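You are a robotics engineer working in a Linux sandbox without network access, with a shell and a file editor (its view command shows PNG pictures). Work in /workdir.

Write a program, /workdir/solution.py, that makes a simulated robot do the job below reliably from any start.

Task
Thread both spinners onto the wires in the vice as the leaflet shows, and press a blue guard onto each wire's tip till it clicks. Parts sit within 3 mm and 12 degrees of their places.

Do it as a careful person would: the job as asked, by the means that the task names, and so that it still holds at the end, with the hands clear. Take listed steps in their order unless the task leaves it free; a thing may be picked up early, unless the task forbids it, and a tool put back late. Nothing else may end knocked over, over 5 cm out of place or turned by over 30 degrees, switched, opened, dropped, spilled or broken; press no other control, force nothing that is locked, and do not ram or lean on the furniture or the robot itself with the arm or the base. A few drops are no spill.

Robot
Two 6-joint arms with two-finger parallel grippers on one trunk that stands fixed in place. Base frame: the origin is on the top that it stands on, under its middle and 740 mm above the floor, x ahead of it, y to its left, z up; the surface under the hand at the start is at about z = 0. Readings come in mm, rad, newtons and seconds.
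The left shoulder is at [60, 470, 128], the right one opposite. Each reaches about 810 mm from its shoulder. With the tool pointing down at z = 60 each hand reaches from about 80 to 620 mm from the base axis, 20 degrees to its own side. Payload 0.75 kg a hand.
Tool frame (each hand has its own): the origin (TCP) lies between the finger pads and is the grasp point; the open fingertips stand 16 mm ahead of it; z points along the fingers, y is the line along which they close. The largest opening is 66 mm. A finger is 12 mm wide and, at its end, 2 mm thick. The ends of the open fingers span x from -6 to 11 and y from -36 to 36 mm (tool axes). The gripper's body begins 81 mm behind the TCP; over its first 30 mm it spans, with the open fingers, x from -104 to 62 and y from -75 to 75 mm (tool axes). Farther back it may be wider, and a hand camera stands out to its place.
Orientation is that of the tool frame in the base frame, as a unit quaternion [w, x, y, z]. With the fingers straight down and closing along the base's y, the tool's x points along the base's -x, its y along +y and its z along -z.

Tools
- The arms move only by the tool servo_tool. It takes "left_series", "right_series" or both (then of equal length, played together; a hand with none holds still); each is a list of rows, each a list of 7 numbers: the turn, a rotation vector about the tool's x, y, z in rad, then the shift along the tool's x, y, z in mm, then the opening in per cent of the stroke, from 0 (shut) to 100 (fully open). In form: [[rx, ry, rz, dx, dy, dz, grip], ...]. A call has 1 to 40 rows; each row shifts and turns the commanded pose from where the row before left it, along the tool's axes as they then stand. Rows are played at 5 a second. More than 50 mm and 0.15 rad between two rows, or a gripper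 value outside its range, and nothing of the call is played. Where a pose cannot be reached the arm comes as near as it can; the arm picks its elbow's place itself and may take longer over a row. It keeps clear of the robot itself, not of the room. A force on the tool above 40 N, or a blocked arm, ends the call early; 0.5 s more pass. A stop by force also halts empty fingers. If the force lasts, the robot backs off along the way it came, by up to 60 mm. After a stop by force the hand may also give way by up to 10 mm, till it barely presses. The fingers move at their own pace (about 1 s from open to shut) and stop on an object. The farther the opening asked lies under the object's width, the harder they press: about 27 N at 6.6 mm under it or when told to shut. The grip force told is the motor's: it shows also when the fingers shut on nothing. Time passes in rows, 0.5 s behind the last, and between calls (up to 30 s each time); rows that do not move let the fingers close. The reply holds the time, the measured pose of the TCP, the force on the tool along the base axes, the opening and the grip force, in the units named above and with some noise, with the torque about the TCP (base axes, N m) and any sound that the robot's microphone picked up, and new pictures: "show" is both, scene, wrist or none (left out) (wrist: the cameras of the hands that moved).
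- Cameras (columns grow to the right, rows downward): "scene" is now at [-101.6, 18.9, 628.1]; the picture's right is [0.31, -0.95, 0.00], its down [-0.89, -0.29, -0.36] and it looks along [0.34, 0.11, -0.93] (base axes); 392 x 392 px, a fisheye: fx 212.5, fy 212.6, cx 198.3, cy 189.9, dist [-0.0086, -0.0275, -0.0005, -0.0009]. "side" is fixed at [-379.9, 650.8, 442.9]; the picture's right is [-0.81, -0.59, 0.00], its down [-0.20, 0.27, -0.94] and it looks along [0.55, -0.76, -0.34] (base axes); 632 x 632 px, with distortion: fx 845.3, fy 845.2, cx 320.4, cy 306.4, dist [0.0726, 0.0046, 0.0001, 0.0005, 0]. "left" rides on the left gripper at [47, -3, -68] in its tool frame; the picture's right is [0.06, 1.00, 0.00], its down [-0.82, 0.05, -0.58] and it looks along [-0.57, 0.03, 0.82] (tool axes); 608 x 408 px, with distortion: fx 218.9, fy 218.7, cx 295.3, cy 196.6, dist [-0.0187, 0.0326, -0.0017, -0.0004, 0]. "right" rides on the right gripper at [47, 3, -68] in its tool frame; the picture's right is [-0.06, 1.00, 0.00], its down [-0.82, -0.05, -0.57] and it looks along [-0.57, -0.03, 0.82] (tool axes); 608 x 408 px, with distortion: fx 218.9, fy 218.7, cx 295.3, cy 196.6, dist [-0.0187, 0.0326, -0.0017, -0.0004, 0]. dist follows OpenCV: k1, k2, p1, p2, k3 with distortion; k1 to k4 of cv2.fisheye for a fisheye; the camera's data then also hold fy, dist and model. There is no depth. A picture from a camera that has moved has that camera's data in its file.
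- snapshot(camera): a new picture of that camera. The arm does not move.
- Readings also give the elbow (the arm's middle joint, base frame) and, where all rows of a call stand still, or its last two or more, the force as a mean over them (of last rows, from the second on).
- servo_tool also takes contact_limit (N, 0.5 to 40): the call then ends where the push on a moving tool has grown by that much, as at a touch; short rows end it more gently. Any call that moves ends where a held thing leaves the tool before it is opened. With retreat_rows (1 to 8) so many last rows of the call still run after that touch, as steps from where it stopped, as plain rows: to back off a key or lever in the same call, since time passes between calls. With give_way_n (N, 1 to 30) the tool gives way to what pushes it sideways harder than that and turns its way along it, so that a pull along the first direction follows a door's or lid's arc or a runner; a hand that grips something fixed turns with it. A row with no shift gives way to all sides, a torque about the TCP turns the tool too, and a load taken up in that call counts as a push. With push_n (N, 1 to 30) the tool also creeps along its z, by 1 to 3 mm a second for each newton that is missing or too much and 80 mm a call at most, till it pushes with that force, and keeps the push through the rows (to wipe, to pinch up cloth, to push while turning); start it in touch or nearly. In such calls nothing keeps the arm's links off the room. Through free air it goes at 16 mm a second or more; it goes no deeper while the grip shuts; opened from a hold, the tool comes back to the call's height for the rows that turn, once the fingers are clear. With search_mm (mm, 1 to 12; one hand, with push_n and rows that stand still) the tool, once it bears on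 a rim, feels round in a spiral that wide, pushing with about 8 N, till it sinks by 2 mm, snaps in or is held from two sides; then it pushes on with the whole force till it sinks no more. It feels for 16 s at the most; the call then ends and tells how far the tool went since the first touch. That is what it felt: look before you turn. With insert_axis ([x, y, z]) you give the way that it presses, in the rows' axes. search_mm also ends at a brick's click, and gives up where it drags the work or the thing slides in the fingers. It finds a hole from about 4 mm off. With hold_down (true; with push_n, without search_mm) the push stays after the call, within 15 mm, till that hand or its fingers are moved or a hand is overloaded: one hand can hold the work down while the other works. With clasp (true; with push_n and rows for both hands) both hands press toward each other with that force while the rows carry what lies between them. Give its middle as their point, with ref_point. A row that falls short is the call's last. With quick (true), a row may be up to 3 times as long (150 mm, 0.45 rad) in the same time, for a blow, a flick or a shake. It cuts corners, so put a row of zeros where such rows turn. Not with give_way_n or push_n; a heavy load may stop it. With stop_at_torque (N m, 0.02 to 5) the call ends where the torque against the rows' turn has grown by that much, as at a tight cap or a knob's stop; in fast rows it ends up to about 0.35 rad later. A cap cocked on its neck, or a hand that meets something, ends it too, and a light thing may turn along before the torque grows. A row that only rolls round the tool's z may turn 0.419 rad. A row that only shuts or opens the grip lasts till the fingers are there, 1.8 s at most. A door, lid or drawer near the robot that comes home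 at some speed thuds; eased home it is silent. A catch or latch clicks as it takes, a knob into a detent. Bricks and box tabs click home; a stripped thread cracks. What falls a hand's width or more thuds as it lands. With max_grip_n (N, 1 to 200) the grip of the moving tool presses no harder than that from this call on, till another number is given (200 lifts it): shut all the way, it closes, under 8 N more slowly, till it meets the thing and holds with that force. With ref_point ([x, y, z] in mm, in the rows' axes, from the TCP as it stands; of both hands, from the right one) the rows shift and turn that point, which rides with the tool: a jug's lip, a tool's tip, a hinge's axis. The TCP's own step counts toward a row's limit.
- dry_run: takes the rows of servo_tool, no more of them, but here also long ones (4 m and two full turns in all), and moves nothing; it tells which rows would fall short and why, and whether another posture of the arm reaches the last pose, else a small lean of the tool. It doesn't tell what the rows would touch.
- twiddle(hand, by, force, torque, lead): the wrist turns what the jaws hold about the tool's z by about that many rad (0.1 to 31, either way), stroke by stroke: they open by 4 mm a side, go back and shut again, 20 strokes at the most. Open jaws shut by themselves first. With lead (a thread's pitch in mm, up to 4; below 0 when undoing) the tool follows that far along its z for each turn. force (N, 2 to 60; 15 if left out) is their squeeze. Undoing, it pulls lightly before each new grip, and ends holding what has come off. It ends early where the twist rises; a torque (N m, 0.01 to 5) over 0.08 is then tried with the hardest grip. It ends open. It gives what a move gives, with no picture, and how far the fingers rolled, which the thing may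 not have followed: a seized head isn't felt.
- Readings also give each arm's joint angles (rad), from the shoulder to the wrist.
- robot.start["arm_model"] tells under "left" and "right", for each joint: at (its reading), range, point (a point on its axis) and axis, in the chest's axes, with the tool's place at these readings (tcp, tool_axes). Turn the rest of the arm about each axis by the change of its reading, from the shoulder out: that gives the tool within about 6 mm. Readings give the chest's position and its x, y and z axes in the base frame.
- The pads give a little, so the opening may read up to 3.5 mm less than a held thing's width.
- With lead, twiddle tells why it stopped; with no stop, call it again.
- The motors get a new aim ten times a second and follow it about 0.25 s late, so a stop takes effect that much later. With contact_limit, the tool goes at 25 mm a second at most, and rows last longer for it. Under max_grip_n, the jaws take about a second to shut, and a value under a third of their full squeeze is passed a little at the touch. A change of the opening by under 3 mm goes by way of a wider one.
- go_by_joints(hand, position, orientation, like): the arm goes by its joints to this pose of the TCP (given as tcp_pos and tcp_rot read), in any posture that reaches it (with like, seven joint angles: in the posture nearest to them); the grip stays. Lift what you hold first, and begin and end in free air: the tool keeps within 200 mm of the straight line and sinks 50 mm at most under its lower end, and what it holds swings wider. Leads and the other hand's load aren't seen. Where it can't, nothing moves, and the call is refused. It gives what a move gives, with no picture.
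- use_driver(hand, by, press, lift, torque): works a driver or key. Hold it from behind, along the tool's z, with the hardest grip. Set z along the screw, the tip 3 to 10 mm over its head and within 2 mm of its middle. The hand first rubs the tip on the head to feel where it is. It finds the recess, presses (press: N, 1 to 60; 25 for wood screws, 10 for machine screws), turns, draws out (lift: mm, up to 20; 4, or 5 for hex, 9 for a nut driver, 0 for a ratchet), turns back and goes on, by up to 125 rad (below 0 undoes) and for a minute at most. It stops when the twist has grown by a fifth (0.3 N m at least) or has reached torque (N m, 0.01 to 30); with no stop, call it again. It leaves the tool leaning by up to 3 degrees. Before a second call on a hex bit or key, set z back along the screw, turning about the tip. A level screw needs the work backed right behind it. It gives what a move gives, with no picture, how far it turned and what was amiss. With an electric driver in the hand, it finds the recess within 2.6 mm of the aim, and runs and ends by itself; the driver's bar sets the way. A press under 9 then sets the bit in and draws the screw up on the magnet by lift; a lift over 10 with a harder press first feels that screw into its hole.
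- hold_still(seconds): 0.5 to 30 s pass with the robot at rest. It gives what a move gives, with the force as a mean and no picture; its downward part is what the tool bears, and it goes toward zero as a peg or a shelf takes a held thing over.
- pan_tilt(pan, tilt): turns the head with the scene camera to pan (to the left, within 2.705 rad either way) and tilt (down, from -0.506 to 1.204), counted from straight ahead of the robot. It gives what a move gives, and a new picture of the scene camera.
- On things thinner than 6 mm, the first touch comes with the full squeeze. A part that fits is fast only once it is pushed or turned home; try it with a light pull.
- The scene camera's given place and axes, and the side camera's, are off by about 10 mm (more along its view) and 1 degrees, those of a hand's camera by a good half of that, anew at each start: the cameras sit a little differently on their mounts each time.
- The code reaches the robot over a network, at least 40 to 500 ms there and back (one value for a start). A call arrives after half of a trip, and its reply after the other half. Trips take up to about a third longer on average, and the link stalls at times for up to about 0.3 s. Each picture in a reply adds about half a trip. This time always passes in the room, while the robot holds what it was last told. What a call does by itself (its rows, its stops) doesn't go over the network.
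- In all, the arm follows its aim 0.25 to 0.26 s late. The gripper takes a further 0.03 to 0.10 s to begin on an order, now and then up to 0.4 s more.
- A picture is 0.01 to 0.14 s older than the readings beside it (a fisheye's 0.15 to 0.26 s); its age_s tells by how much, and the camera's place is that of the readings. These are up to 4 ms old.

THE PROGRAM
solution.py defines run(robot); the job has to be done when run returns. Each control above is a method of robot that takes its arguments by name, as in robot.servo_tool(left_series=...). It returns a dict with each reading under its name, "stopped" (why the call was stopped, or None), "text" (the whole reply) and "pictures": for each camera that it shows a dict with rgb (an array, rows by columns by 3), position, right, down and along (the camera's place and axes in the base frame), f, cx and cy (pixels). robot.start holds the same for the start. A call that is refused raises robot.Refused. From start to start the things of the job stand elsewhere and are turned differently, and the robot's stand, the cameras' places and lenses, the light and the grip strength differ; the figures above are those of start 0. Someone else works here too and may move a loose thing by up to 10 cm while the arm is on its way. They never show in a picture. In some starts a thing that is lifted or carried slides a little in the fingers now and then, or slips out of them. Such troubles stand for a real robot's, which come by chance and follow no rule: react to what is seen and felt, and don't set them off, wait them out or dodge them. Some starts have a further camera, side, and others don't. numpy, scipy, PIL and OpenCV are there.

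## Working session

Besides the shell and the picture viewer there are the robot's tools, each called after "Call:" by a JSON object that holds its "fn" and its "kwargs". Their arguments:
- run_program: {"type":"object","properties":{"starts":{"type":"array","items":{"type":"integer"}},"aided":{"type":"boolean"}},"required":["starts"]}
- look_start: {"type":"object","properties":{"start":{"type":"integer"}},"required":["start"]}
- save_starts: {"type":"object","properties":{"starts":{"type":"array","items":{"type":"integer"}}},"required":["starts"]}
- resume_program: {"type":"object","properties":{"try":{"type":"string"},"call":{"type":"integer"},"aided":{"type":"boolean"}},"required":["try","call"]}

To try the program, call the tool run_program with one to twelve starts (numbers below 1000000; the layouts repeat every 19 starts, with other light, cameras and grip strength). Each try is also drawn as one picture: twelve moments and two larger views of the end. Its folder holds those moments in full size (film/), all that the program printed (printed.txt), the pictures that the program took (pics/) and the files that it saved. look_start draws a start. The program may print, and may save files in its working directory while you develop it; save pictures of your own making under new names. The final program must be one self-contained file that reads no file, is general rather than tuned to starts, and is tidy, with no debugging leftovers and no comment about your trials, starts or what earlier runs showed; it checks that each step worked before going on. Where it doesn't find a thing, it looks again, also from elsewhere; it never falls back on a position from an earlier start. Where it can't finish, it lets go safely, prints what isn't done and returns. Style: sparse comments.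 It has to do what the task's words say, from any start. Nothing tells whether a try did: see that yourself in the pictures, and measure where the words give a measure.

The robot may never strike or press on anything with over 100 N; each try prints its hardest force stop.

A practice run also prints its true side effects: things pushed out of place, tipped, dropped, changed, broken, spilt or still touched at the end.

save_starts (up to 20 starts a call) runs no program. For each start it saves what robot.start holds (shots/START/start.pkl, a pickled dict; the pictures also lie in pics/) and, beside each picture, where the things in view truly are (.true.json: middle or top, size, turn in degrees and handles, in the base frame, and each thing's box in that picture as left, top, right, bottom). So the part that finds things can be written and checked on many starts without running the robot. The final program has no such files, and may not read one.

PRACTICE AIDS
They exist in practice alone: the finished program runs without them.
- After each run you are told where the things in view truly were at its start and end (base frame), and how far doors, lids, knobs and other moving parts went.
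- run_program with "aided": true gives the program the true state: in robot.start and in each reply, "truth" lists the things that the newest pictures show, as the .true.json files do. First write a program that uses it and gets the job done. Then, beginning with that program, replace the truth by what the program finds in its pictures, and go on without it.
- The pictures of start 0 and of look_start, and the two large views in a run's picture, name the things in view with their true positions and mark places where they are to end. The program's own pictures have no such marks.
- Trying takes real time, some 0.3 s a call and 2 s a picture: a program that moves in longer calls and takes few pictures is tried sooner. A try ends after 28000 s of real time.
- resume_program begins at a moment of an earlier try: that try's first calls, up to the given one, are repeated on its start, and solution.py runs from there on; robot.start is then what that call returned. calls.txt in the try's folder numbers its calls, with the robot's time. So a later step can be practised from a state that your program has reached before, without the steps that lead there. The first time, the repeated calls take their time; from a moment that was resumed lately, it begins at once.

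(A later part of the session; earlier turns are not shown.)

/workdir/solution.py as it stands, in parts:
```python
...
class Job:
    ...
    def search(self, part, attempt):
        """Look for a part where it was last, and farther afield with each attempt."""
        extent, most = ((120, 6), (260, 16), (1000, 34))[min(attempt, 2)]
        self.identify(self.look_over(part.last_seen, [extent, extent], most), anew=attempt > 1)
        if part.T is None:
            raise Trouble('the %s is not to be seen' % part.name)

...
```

```bash
cd /workdir; cp data/keep/solution_031.py solution.py; export OMP_NUM_THREADS=1 OPENBLAS_NUM_THREADS=1; grep -n "white bead missed" -B24 runs/032_start408/notes.txt | cut -c1-150; python3 - <<'EOF'
import glob,re,numpy as np
rows=[]
for f in sorted(glob.glob('runs/02[467]_*/notes.txt')+glob.glob('runs/03[02]_*/notes.txt')):
    name=hand=None; over=None; first=False; ent=[]; lean=0
    for l in open(f):
        m=re.search(r'PICK (\w+ \w+) (\w+) lean (\S+)',l)
        if m: name,hand,lean=m[1],m[2],float(m[3]); first=True
        if 'over tip' in l: over=[float(x) for x in re.findall(r'-?\d+\.?\d*',l.split('over tip')[1])]; ent=[]
        if ' entered' in l: ent.append([float(x) for x in re.findall(r'-?\d+\.?\d*',l.split('entered')[1])])
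        if 'missed the wire' in l or ' low ' in l:
            if over: rows.append((f[5:17],name,hand,lean,first,'missed' in l,over,ent))
            first=False; over=None
for kind in ('bead','other'):
    for hand in ('left','right'):
        r=[x for x in rows if (x[1].endswith('bead'))==(kind=='bead') and x[2]==hand and x[4]]
        print(kind,hand,sum(x[5] for x in r),'of',len(r))
for x in rows:
    if x[5]: print(x[0],x[1],x[2],round(x[3]),'first' if x[4] else 'again',np.round(x[6],1),np.round(x[7],1).tolist())
EOF
```

```text
88-122 t331 on wire black bead 0.53 [ 0.61 -0.56 -0.17] 2.41 True
89-122 t331 PICK white bead right lean 24.00 cost 0.05 26.80 0 True
90-124 t340 recheck white bead 0.85 [ 0.06 -0.3 0.02 0. -0. -0. ] 188
91-125 t343 approach [ 1.06 -1.57 0.81] [ 3.72 -2.53 9.22 -1.1 -15.86 4.4 ]
92-126 t345 approach [-2.36 -1.05 -3.24] [-3.4 -0.41 -7.86 3.86 0.15 -2.87]
93-127 t348 approach [0.13 0.48 0.29] [-0.72 3.31 -6.6 0.31 9.86 0.42]
94-128 t349 recheck white bead 0.90 [-0. 0.09 -0.02 -0. -0. 0. ] 233
95-129 t351 down [ 0.19 -0.29 -13.05] [ 0.23 0.54 1.73 0. -0. -0.01]
96-131 t352 shut 11.80 12.80 [ 0.4 -0.74 1.18 -0. -0. -0. ]
97-135 t366 held white bead 0.50 [-0.46 -0.01 -0.21 -0. -0.01 -0. ] 441
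98-135 t366  SLID 0.62 0.05 [-0.55 0.02 -0.28 -0.34 0.05 -0.3 ]
99-136 t368 approach [ 0.37 -0.7 0.56] [ 0.96 -2.4 5.23 0.54 -8.83 -0.27]
100-137 t371 approach [0.84 0.93 0.4 ] [-0.25 -3.67 5.77 2.89 -1.82 1.94]
101-138 t373 approach [ 0.52 -1.39 1.6 ] [ 3.51 5.06 -1.13 -2.76 -1.45 4.88]
102-139 t376 approach [0.32 0.23 1.48] [ 1.07 2.49 1.56 -1.2 1.15 8.69]
103-140 t377 held white bead 0.58 [-0.03 -0.04 0.35 0.01 0.06 -0.01] 352
104-140 t377 over tip [ 0.27 -0.02 6.32]
105-141 t380  force [1.00 2.80 10.40]
106-141 t380 held white bead 0.59 [-0.53 -0.44 -0.34 -0.03 0.03 -0.01] 346
107-141 t380  SLID 0.69 0.02 [-0.55 -0.23 -0.37 -0.16 0.01 -0.13]
108-141 t380 entered [ 0.56 0.62 -1.69]
109-142 t382  force [-1.30 1.30 13.00]
110-142 t382 held white bead 0.69 [-0. -0.03 -0.21 -0.01 -0. -0. ] 344
111-142 t382 entered [ 0.35 1.11 -2.05]
112:142 t382 TROUBLE the white bead missed the wire
bead left 2 of 203
bead right 1 of 82
other left 0 of 27
other right 0 of 223
026_start217 orange bead left 24 first [0.2 0.8 5.5] [[0.0, -0.8, -0.7], [-0.3, -0.6, -0.7]]
027_start225 black bead left 24 first [-0.2 -0.6  6.6] [[-0.4, -0.8, -0.8], [-0.9, -0.8, -0.9]]
032_start408 white bead right 24 first [ 0.3 -0.   6.3] [[0.6, 0.6, -1.7], [0.4, 1.1, -2.0]]
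```

```bash
cd /workdir; cmp solution.py data/keep/solution_031.py && echo "final file in place"
```

```text
final file in place
```

Call:
{"fn": "run_program", "kwargs": {"starts": [410,411,412,413,414,415,416,417,418,419], "aided": false}}

```text
start 410: the program ran to its end; ended at 1220 s after 422 calls; force stops 0; side effects: none; picture: runs/033_start410/film.png
truly, at the start (base frame, mm): red sleeve middle [352.0, -118.0, 9.0], turned -86.0 degrees; black bead middle [243.0, 149.0, 22.0], turned -90.0 degrees; brass spinner body middle [364.0, 101.0, 13.0], turned -26.0 degrees; yellow bead middle [295.0, 89.0, 22.0], turned -90.0 degrees; brass bell weight middle [285.0, -286.0, 16.0], turned 137.0 degrees; red bead middle [191.0, 149.0, 22.0], turned -90.0 degrees; silver twin blade middle [121.0, -273.0, 15.0], turned 43.0 degrees; red bead middle [295.0, 209.0, 22.0], turned -90.0 degrees; green sleeve middle [243.0, 18.0, 18.0], turned 10.0 degrees; white bead middle [243.0, 89.0, 22.0], turned -90.0 degrees; silver spinner body middle [317.0, -334.0, 19.0], turned 58.0 degrees; orange bead middle [295.0, 149.0, 22.0], turned -90.0 degrees; yellow bead middle [191.0, 89.0, 22.0], turned -90.0 degrees; brass twin blade middle [366.0, -226.0, 6.0], turned -144.0 degrees; black bead middle [243.0, 209.0, 22.0], turned -90.0 degrees; blue tip guard middle [215.0, -330.0, 17.0], turned 60.0 degrees
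truly, at the end (base frame, mm): red sleeve middle [171.0, -1.0, 76.0], turned 10.0 degrees; black bead middle [169.0, -101.0, 153.0], turned 95.0 degrees; brass spinner body middle [170.0, 0.0, 108.0], turned 170.0 degrees; yellow bead middle [170.0, -101.0, 131.0], turned -2.0 degrees; brass bell weight middle [170.0, -2.0, 138.0], turned -134.0 degrees; red bead middle [170.0, 0.0, 149.0], turned 0.0 degrees; silver twin blade middle [171.0, -1.0, 161.0], turned 91.0 degrees; red bead middle [170.0, -2.0, 172.0], turned 0.0 degrees; green sleeve middle [171.0, -101.0, 76.0], turned -151.0 degrees; white bead middle [170.0, -101.0, 90.0], turned 150.0 degrees; silver spinner body middle [171.0, -101.0, 105.0], turned 156.0 degrees; orange bead middle [170.0, -101.0, 120.0], turned -150.0 degrees; yellow bead middle [170.0, 0.0, 126.0], turned 75.0 degrees; brass twin blade middle [170.0, -101.0, 142.0], turned -90.0 degrees; black bead middle [171.0, -1.0, 90.0], turned 0.0 degrees; blue tip guard middle [170.0, -101.0, 173.0], turned -120.0 degrees
Both spinners are threaded and their guards have clicked home.

start 411: the program ran to its end; ended at 1158 s after 459 calls; force stops 0; side effects: none; picture: runs/033_start411/film.png
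truly, at the start (base frame, mm): red sleeve middle [134.0, -347.0, 18.0], turned 147.0 degrees; black bead middle [193.0, 149.0, 22.0], turned -90.0 degrees; brass spinner body middle [49.0, -237.0, 13.0], turned -74.0 degrees; yellow bead middle [245.0, 89.0, 22.0], turned -90.0 degrees; brass bell weight middle [260.0, -161.0, 16.0], turned -67.0 degrees; red bead middle [141.0, 149.0, 22.0], turned -90.0 degrees; silver twin blade middle [271.0, -235.0, 15.0], turned -132.0 degrees; red bead middle [245.0, 209.0, 22.0], turned -90.0 degrees; green sleeve middle [119.0, -178.0, 18.0], turned -126.0 degrees; white bead middle [193.0, 89.0, 22.0], turned -90.0 degrees; silver spinner body middle [292.0, 83.0, 6.0], turned -84.0 degrees; orange bead middle [245.0, 149.0, 22.0], turned -90.0 degrees; yellow bead middle [141.0, 89.0, 22.0], turned -90.0 degrees; brass twin blade middle [325.0, -36.0, 6.0], turned -85.0 degrees; black bead middle [193.0, 209.0, 22.0], turned -90.0 degrees; blue tip guard middle [316.0, -222.0, 8.0], turned -159.0 degrees
truly, at the end (base frame, mm): red sleeve middle [120.0, -2.0, 76.0], turned -13.0 degrees; black bead middle [120.0, 0.0, 90.0], turned 149.0 degrees; brass spinner body middle [120.0, -2.0, 108.0], turned 30.0 degrees; yellow bead middle [120.0, -100.0, 131.0], turned 141.0 degrees; brass bell weight middle [120.0, 0.0, 138.0], turned 23.0 degrees; red bead middle [120.0, 0.0, 149.0], turned 0.0 degrees; silver twin blade middle [120.0, -1.0, 161.0], turned -89.0 degrees; red bead middle [120.0, 0.0, 172.0], turned -147.0 degrees; green sleeve middle [120.0, -101.0, 76.0], turned -51.0 degrees; white bead middle [120.0, -101.0, 90.0], turned 129.0 degrees; silver spinner body middle [120.0, -101.0, 105.0], turned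 -131.0 degrees; orange bead middle [120.0, -101.0, 120.0], turned -151.0 degrees; yellow bead middle [120.0, 0.0, 126.0], turned 120.0 degrees; brass twin blade middle [121.0, -101.0, 142.0], turned -89.0 degrees; black bead middle [119.0, -101.0, 153.0], turned 170.0 degrees; blue tip guard middle [120.0, -1.0, 192.0], turned -66.0 degrees
Trying again: the silver body missed the wire
Both spinners are threaded and their guards have clicked home.

start 412: the program ran to its end; ended at 1139 s after 429 calls; force stops 0; side effects: none; picture: runs/033_start412/film.png
truly, at the start (base frame, mm): red sleeve middle [220.0, -253.0, 18.0], turned 144.0 degrees; black bead middle [343.0, 149.0, 22.0], turned -90.0 degrees; brass spinner body middle [412.0, 26.0, 22.0], turned 66.0 degrees; yellow bead middle [395.0, 89.0, 22.0], turned -90.0 degrees; brass bell weight middle [364.0, -401.0, 8.0], turned 74.0 degrees; red bead middle [291.0, 149.0, 22.0], turned -90.0 degrees; silver twin blade middle [318.0, -281.0, 15.0], turned -157.0 degrees; red bead middle [395.0, 209.0, 22.0], turned -90.0 degrees; green sleeve middle [264.0, -227.0, 18.0], turned -79.0 degrees; white bead middle [343.0, 89.0, 22.0], turned -90.0 degrees; silver spinner body middle [412.0, -285.0, 19.0], turned 131.0 degrees; orange bead middle [395.0, 149.0, 22.0], turned -90.0 degrees; yellow bead middle [291.0, 89.0, 22.0], turned -90.0 degrees; brass twin blade middle [475.0, -231.0, 6.0], turned -106.0 degrees; black bead middle [343.0, 209.0, 22.0], turned -90.0 degrees; blue tip guard middle [367.0, 283.0, 6.0], turned 177.0 degrees
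truly, at the end (base frame, mm): red sleeve middle [271.0, -1.0, 76.0], turned 69.0 degrees; black bead middle [270.0, -1.0, 90.0], turned 0.0 degrees; brass spinner body middle [270.0, -2.0, 108.0], turned 25.0 degrees; yellow bead middle [271.0, -101.0, 131.0], turned 165.0 degrees; brass bell weight middle [271.0, -1.0, 138.0], turned -180.0 degrees; red bead middle [270.0, -1.0, 149.0], turned -2.0 degrees; silver twin blade middle [270.0, -1.0, 161.0], turned 91.0 degrees; red bead middle [271.0, -1.0, 172.0], turned 10.0 degrees; green sleeve middle [270.0, -102.0, 76.0], turned 80.0 degrees; white bead middle [270.0, -101.0, 90.0], turned -180.0 degrees; silver spinner body middle [270.0, -102.0, 105.0], turned -141.0 degrees; orange bead middle [270.0, -101.0, 120.0], turned -178.0 degrees; yellow bead middle [269.0, -1.0, 126.0], turned 0.0 degrees; brass twin blade middle [270.0, -102.0, 142.0], turned -90.0 degrees; black bead middle [271.0, -101.0, 153.0], turned 105.0 degrees; blue tip guard middle [270.0, -1.0, 192.0], turned -62.0 degrees
Both spinners are threaded and their guards have clicked home.

start 413: the program ran to its end; ended at 1181 s after 420 calls; force stops 0; side effects: none; picture: runs/033_start413/film.png
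truly, at the start (base frame, mm): red sleeve middle [204.0, -369.0, 9.0], turned 65.0 degrees; black bead middle [243.0, 149.0, 22.0], turned -90.0 degrees; brass spinner body middle [284.0, -332.0, 22.0], turned 83.0 degrees; yellow bead middle [295.0, 89.0, 22.0], turned -90.0 degrees; brass bell weight middle [368.0, -45.0, 8.0], turned 108.0 degrees; red bead middle [191.0, 149.0, 22.0], turned -90.0 degrees; silver twin blade middle [342.0, 69.0, 7.0], turned 143.0 degrees; red bead middle [295.0, 209.0, 22.0], turned -90.0 degrees; green sleeve middle [232.0, 40.0, 18.0], turned -148.0 degrees; white bead middle [243.0, 89.0, 22.0], turned -90.0 degrees; silver spinner body middle [348.0, -217.0, 10.0], turned -12.0 degrees; orange bead middle [295.0, 149.0, 22.0], turned -90.0 degrees; yellow bead middle [191.0, 89.0, 22.0], turned -90.0 degrees; brass twin blade middle [186.0, -205.0, 16.0], turned -134.0 degrees; black bead middle [243.0, 209.0, 22.0], turned -90.0 degrees; blue tip guard middle [99.0, -264.0, 8.0], turned -135.0 degrees
truly, at the end (base frame, mm): red sleeve middle [170.0, -1.0, 76.0], turned -158.0 degrees; black bead middle [170.0, -1.0, 90.0], turned 63.0 degrees; brass spinner body middle [170.0, -2.0, 108.0], turned 169.0 degrees; yellow bead middle [170.0, -100.0, 131.0], turned -8.0 degrees; brass bell weight middle [170.0, -1.0, 138.0], turned 45.0 degrees; red bead middle [171.0, -1.0, 149.0], turned 28.0 degrees; silver twin blade middle [170.0, -1.0, 161.0], turned 91.0 degrees; red bead middle [170.0, -2.0, 172.0], turned 19.0 degrees; green sleeve middle [170.0, -100.0, 76.0], turned 163.0 degrees; white bead middle [170.0, -101.0, 90.0], turned -52.0 degrees; silver spinner body middle [170.0, -101.0, 105.0], turned 63.0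 degrees; orange bead middle [170.0, -102.0, 120.0], turned 150.0 degrees; yellow bead middle [171.0, -1.0, 126.0], turned 45.0 degrees; brass twin blade middle [170.0, -101.0, 142.0], turned 90.0 degrees; black bead middle [170.0, -101.0, 153.0], turned 59.0 degrees; blue tip guard middle [170.0, -1.0, 192.0], turned 29.0 degrees
Trying again: the green sleeve is no longer where it was
Both spinners are threaded and their guards have clicked home.

start 414: the program ran to its end; ended at 1208 s after 470 calls; force stops 0; side effects: none; picture: runs/033_start414/film.png
truly, at the start (base frame, mm): red sleeve middle [176.0, -318.0, 18.0], turned 64.0 degrees; black bead middle [293.0, 149.0, 22.0], turned -90.0 degrees; brass spinner body middle [441.0, -212.0, 13.0], turned 25.0 degrees; yellow bead middle [345.0, 89.0, 22.0], turned -90.0 degrees; brass bell weight middle [260.0, -162.0, 16.0], turned -23.0 degrees; red bead middle [241.0, 149.0, 22.0], turned -90.0 degrees; silver twin blade middle [212.0, -272.0, 15.0], turned 23.0 degrees; red bead middle [345.0, 209.0, 22.0], turned -90.0 degrees; green sleeve middle [360.0, -67.0, 18.0], turned 53.0 degrees; white bead middle [293.0, 89.0, 22.0], turned -90.0 degrees; silver spinner body middle [393.0, -73.0, 10.0], turned -77.0 degrees; orange bead middle [345.0, 149.0, 22.0], turned -90.0 degrees; yellow bead middle [241.0, 89.0, 22.0], turned -90.0 degrees; brass twin blade middle [426.0, -142.0, 6.0], turned 30.0 degrees; black bead middle [293.0, 209.0, 22.0], turned -90.0 degrees; blue tip guard middle [173.0, 212.0, 17.0], turned 60.0 degrees
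truly, at the end (base frame, mm): red sleeve middle [220.0, -2.0, 76.0], turned 167.0 degrees; black bead middle [220.0, -2.0, 90.0], turned 75.0 degrees; brass spinner body middle [220.0, -2.0, 108.0], turned 143.0 degrees; yellow bead middle [220.0, -101.0, 131.0], turned 0.0 degrees; brass bell weight middle [220.0, -1.0, 138.0], turned -143.0 degrees; red bead middle [220.0, -1.0, 149.0], turned 45.0 degrees; silver twin blade middle [220.0, -1.0, 161.0], turned -90.0 degrees; red bead middle [220.0, -2.0, 172.0], turned 0.0 degrees; green sleeve middle [220.0, -101.0, 76.0], turned -23.0 degrees; white bead middle [220.0, -101.0, 90.0], turned -91.0 degrees; silver spinner body middle [220.0, -101.0, 105.0], turned 12.0 degrees; orange bead middle [220.0, -102.0, 120.0], turned 179.0 degrees; yellow bead middle [220.0, -1.0, 126.0], turned 0.0 degrees; brass twin blade middle [220.0, -101.0, 142.0], turned 90.0 degrees; black bead middle [220.0, -101.0, 153.0], turned -139.0 degrees; blue tip guard middle [220.0, -101.0, 173.0], turned 29.0 degrees
Trying again: the red bead missed the wire
Both spinners are threaded and their guards have clicked home.

start 415: the program ran to its end; ended at 1030 s after 408 calls; force stops 0; side effects: none; picture: runs/033_start415/film.png
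truly, at the start (base frame, mm): red sleeve middle [259.0, 35.0, 18.0], turned 121.0 degrees; black bead middle [243.0, 149.0, 22.0], turned -90.0 degrees; brass spinner body middle [385.0, -129.0, 13.0], turned 153.0 degrees; yellow bead middle [295.0, 89.0, 22.0], turned -90.0 degrees; brass bell weight middle [164.0, -283.0, 16.0], turned 131.0 degrees; red bead middle [191.0, 149.0, 22.0], turned -90.0 degrees; silver twin blade middle [321.0, -228.0, 15.0], turned -130.0 degrees; red bead middle [295.0, 209.0, 22.0], turned -90.0 degrees; green sleeve middle [224.0, -298.0, 18.0], turned 125.0 degrees; white bead middle [243.0, 89.0, 22.0], turned -90.0 degrees; silver spinner body middle [376.0, -44.0, 10.0], turned 171.0 degrees; orange bead middle [295.0, 149.0, 22.0], turned -90.0 degrees; yellow bead middle [191.0, 89.0, 22.0], turned -90.0 degrees; brass twin blade middle [233.0, -368.0, 8.0], turned 77.0 degrees; black bead middle [243.0, 209.0, 22.0], turned -90.0 degrees; blue tip guard middle [156.0, 56.0, 17.0], turned 70.0 degrees
truly, at the end (base frame, mm): red sleeve middle [170.0, -2.0, 76.0], turned -108.0 degrees; black bead middle [170.0, -2.0, 90.0], turned -164.0 degrees; brass spinner body middle [170.0, -1.0, 108.0], turned -67.0 degrees; yellow bead middle [171.0, -101.0, 131.0], turned -4.0 degrees; brass bell weight middle [170.0, -1.0, 138.0], turned -77.0 degrees; red bead middle [171.0, -1.0, 172.0], turned 0.0 degrees; silver twin blade middle [171.0, -1.0, 161.0], turned -89.0 degrees; red bead middle [170.0, -1.0, 149.0], turned 104.0 degrees; green sleeve middle [170.0, -101.0, 76.0], turned -23.0 degrees; white bead middle [171.0, -101.0, 90.0], turned -79.0 degrees; silver spinner body middle [170.0, -102.0, 105.0], turned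 -111.0 degrees; orange bead middle [170.0, -102.0, 120.0], turned 150.0 degrees; yellow bead middle [171.0, -1.0, 126.0], turned 45.0 degrees; brass twin blade middle [170.0, -101.0, 142.0], turned -89.0 degrees; black bead middle [170.0, -101.0, 153.0], turned 60.0 degrees; blue tip guard middle [170.0, -101.0, 173.0], turned 54.0 degrees
Trying again: the silver body is no longer where it was
Both spinners are threaded and their guards have clicked home.

start 416: the program ran to its end; ended at 823 s after 222 calls; force stops 0; side effects: none; picture: runs/033_start416/film.png
truly, at the start (base frame, mm): red sleeve middle [230.0, -385.0, 9.0], turned -99.0 degrees; black bead middle [243.0, 149.0, 22.0], turned -90.0 degrees; brass spinner body middle [144.0, 86.0, 22.0], turned 8.0 degrees; yellow bead middle [295.0, 89.0, 22.0], turned -90.0 degrees; brass bell weight middle [133.0, -166.0, 16.0], turned 46.0 degrees; red bead middle [191.0, 149.0, 22.0], turned -90.0 degrees; silver twin blade middle [319.0, -126.0, 15.0], turned 132.0 degrees; red bead middle [295.0, 209.0, 22.0], turned -90.0 degrees; green sleeve middle [99.0, -267.0, 9.0], turned 23.0 degrees; white bead middle [243.0, 89.0, 22.0], turned -90.0 degrees; silver spinner body middle [362.0, -318.0, 10.0], turned -46.0 degrees; orange bead middle [295.0, 149.0, 22.0], turned -90.0 degrees; yellow bead middle [191.0, 89.0, 22.0], turned -90.0 degrees; brass twin blade middle [354.0, 9.0, 6.0], turned 34.0 degrees; black bead middle [243.0, 209.0, 22.0], turned -90.0 degrees; blue tip guard middle [245.0, -149.0, 17.0], turned -26.0 degrees
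truly, at the end (base frame, mm): red sleeve middle [172.0, -426.0, 9.0], turned -99.0 degrees; black bead middle [243.0, 149.0, 22.0], turned -90.0 degrees; brass spinner body middle [144.0, 86.0, 22.0], turned 8.0 degrees; yellow bead middle [295.0, 89.0, 22.0], turned -90.0 degrees; brass bell weight middle [133.0, -166.0, 16.0], turned 46.0 degrees; red bead middle [191.0, 149.0, 22.0], turned -90.0 degrees; silver twin blade middle [319.0, -126.0, 15.0], turned 132.0 degrees; red bead middle [295.0, 209.0, 22.0], turned -90.0 degrees; green sleeve middle [99.0, -267.0, 9.0], turned 23.0 degrees; white bead middle [243.0, 89.0, 22.0], turned -90.0 degrees; silver spinner body middle [362.0, -318.0, 10.0], turned -46.0 degrees; orange bead middle [295.0, 149.0, 22.0], turned -90.0 degrees; yellow bead middle [191.0, 89.0, 22.0], turned -90.0 degrees; brass twin blade middle [354.0, 9.0, 6.0], turned 34.0 degrees; black bead middle [243.0, 209.0, 22.0], turned -90.0 degrees; blue tip guard middle [245.0, -149.0, 17.0], turned -26.0 degrees
Trying again: the red sleeve is no longer where it was
Trying again: the red sleeve is not to be seen
Trying again: the red sleeve is not to be seen
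Trying again: the red sleeve is not to be seen
Trying again: the red sleeve is not to be seen
Trying again: the red sleeve is not to be seen
Trying again: the red sleeve is not to be seen
Trying again: the red sleeve is not to be seen
Stopped: the red sleeve could not be put on the long wire. Not done: red sleeve on the long wire, green sleeve on the short wire, black bead on the long wire, white bead on the short wire, brass body on the long wire, silver body on the short wire, yellow bead on the long wire, orange bead on the short wire, brass bell on the long wire, yellow bead on the short wire, red bead on the long wire, brass blade on the short wire, silver blade on the long wire, black bead on the short wire, red bead on the long wire, blue guard on the short wire, blue guard on the long wire.

start 417: the program ran to its end; ended at 1295 s after 434 calls; force stops 0; side effects: none; picture: runs/033_start417/film.png
truly, at the start (base frame, mm): red sleeve middle [391.0, -237.0, 9.0], turned -85.0 degrees; black bead middle [243.0, 149.0, 22.0], turned -90.0 degrees; brass spinner body middle [363.0, 11.0, 13.0], turned 134.0 degrees; yellow bead middle [295.0, 89.0, 22.0], turned -90.0 degrees; brass bell weight middle [372.0, -327.0, 7.0], turned 124.0 degrees; red bead middle [191.0, 149.0, 22.0], turned -90.0 degrees; silver twin blade middle [296.0, 16.0, 15.0], turned -99.0 degrees; red bead middle [295.0, 209.0, 22.0], turned -90.0 degrees; green sleeve middle [290.0, -59.0, 18.0], turned 124.0 degrees; white bead middle [243.0, 89.0, 22.0], turned -90.0 degrees; silver spinner body middle [383.0, 57.0, 10.0], turned 110.0 degrees; orange bead middle [295.0, 149.0, 22.0], turned -90.0 degrees; yellow bead middle [191.0, 89.0, 22.0],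 turned -90.0 degrees; brass twin blade middle [190.0, -375.0, 6.0], turned 156.0 degrees; black bead middle [243.0, 209.0, 22.0], turned -90.0 degrees; blue tip guard middle [367.0, -107.0, 8.0], turned 152.0 degrees
truly, at the end (base frame, mm): red sleeve middle [170.0, -1.0, 76.0], turned 4.0 degrees; black bead middle [170.0, -100.0, 153.0], turned 0.0 degrees; brass spinner body middle [170.0, -1.0, 108.0], turned 34.0 degrees; yellow bead middle [170.0, -100.0, 131.0], turned 0.0 degrees; brass bell weight middle [170.0, -1.0, 138.0], turned -114.0 degrees; red bead middle [170.0, -1.0, 149.0], turned 45.0 degrees; silver twin blade middle [170.0, -1.0, 161.0], turned -90.0 degrees; red bead middle [170.0, -1.0, 172.0], turned 31.0 degrees; green sleeve middle [170.0, -101.0, 76.0], turned -21.0 degrees; white bead middle [170.0, -101.0, 90.0], turned 175.0 degrees; silver spinner body middle [171.0, -101.0, 105.0], turned -167.0 degrees; orange bead middle [171.0, -101.0, 120.0], turned 12.0 degrees; yellow bead middle [170.0, -1.0, 126.0], turned 165.0 degrees; brass twin blade middle [171.0, -101.0, 142.0], turned 90.0 degrees; black bead middle [170.0, -1.0, 90.0], turned 45.0 degrees; blue tip guard middle [170.0, -1.0, 192.0], turned -88.0 degrees
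Both spinners are threaded and their guards have clicked home.

start 418: the program ran to its end; ended at 1263 s after 464 calls; force stops 0; side effects: none; picture: runs/033_start418/film.png
truly, at the start (base frame, mm): red sleeve middle [92.0, 95.0, 18.0], turned 121.0 degrees; black bead middle [193.0, 149.0, 22.0], turned -90.0 degrees; brass spinner body middle [90.0, -188.0, 22.0], turned -41.0 degrees; yellow bead middle [245.0, 89.0, 22.0], turned -90.0 degrees; brass bell weight middle [185.0, -85.0, 16.0], turned 139.0 degrees; red bead middle [141.0, 149.0, 22.0], turned -90.0 degrees; silver twin blade middle [39.0, -214.0, 6.0], turned -9.0 degrees; red bead middle [245.0, 209.0, 22.0], turned -90.0 degrees; green sleeve middle [337.0, -97.0, 9.0], turned 81.0 degrees; white bead middle [193.0, 89.0, 22.0], turned -90.0 degrees; silver spinner body middle [155.0, -230.0, 19.0], turned 57.0 degrees; orange bead middle [245.0, 149.0, 22.0], turned -90.0 degrees; yellow bead middle [141.0, 89.0, 22.0], turned -90.0 degrees; brass twin blade middle [285.0, -190.0, 6.0], turned -106.0 degrees; black bead middle [193.0, 209.0, 22.0], turned -90.0 degrees; blue tip guard middle [151.0, 268.0, 8.0], turned -160.0 degrees
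truly, at the end (base frame, mm): red sleeve middle [121.0, -1.0, 76.0], turned -139.0 degrees; black bead middle [120.0, -1.0, 90.0], turned 146.0 degrees; brass spinner body middle [121.0, -1.0, 108.0], turned 54.0 degrees; yellow bead middle [120.0, -2.0, 126.0], turned 13.0 degrees; brass bell weight middle [120.0, -2.0, 138.0], turned 3.0 degrees; red bead middle [120.0, -2.0, 172.0], turned 67.0 degrees; silver twin blade middle [120.0, -2.0, 161.0], turned -87.0 degrees; red bead middle [120.0, -2.0, 149.0], turned -177.0 degrees; green sleeve middle [121.0, -102.0, 76.0], turned -179.0 degrees; white bead middle [121.0, -102.0, 90.0], turned 150.0 degrees; silver spinner body middle [120.0, -101.0, 105.0], turned -169.0 degrees; orange bead middle [120.0, -102.0, 120.0], turned 111.0 degrees; yellow bead middle [120.0, -102.0, 131.0], turned 8.0 degrees; brass twin blade middle [121.0, -102.0, 142.0], turned 89.0 degrees; black bead middle [120.0, -102.0, 153.0], turned 151.0 degrees; blue tip guard middle [120.0, -1.0, 192.0], turned -41.0 degrees
Both spinners are threaded and their guards have clicked home.

start 419: the program ran to its end; ended at 994 s after 407 calls; force stops 0; side effects: none; picture: runs/033_start419/film.png
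truly, at the start (base frame, mm): red sleeve middle [362.0, -34.0, 9.0], turned 34.0 degrees; black bead middle [243.0, 149.0, 22.0], turned -90.0 degrees; brass spinner body middle [94.0, -185.0, 13.0], turned 148.0 degrees; yellow bead middle [295.0, 89.0, 22.0], turned -90.0 degrees; brass bell weight middle [345.0, -243.0, 7.0], turned 166.0 degrees; red bead middle [191.0, 149.0, 22.0], turned -90.0 degrees; silver twin blade middle [145.0, -207.0, 15.0], turned 34.0 degrees; red bead middle [295.0, 209.0, 22.0], turned -90.0 degrees; green sleeve middle [396.0, -130.0, 9.0], turned 96.0 degrees; white bead middle [243.0, 89.0, 22.0], turned -90.0 degrees; silver spinner body middle [153.0, -259.0, 19.0], turned 54.0 degrees; orange bead middle [295.0, 149.0, 22.0], turned -90.0 degrees; yellow bead middle [191.0, 89.0, 22.0], turned -90.0 degrees; brass twin blade middle [142.0, -325.0, 15.0], turned 152.0 degrees; black bead middle [243.0, 209.0, 22.0], turned -90.0 degrees; blue tip guard middle [290.0, -158.0, 17.0], turned 85.0 degrees
truly, at the end (base frame, mm): red sleeve middle [170.0, -1.0, 76.0], turned -36.0 degrees; black bead middle [170.0, -102.0, 153.0], turned 46.0 degrees; brass spinner body middle [170.0, 0.0, 108.0], turned 38.0 degrees; yellow bead middle [170.0, -102.0, 131.0], turned -1.0 degrees; brass bell weight middle [171.0, 0.0, 138.0], turned -59.0 degrees; red bead middle [170.0, -1.0, 172.0], turned 103.0 degrees; silver twin blade middle [171.0, -1.0, 161.0], turned 93.0 degrees; red bead middle [170.0, -1.0, 149.0], turned 0.0 degrees; green sleeve middle [170.0, -101.0, 76.0], turned 166.0 degrees; white bead middle [170.0, -102.0, 90.0], turned 144.0 degrees; silver spinner body middle [170.0, -101.0, 105.0], turned -176.0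 degrees; orange bead middle [170.0, -101.0, 120.0], turned -119.0 degrees; yellow bead middle [170.0, -1.0, 126.0], turned 0.0 degrees; brass twin blade middle [170.0, -102.0, 142.0], turned -91.0 degrees; black bead middle [171.0, -1.0, 90.0], turned 106.0 degrees; blue tip guard middle [170.0, -1.0, 192.0], turned -158.0 degrees
Both spinners are threaded and their guards have clicked home.
```

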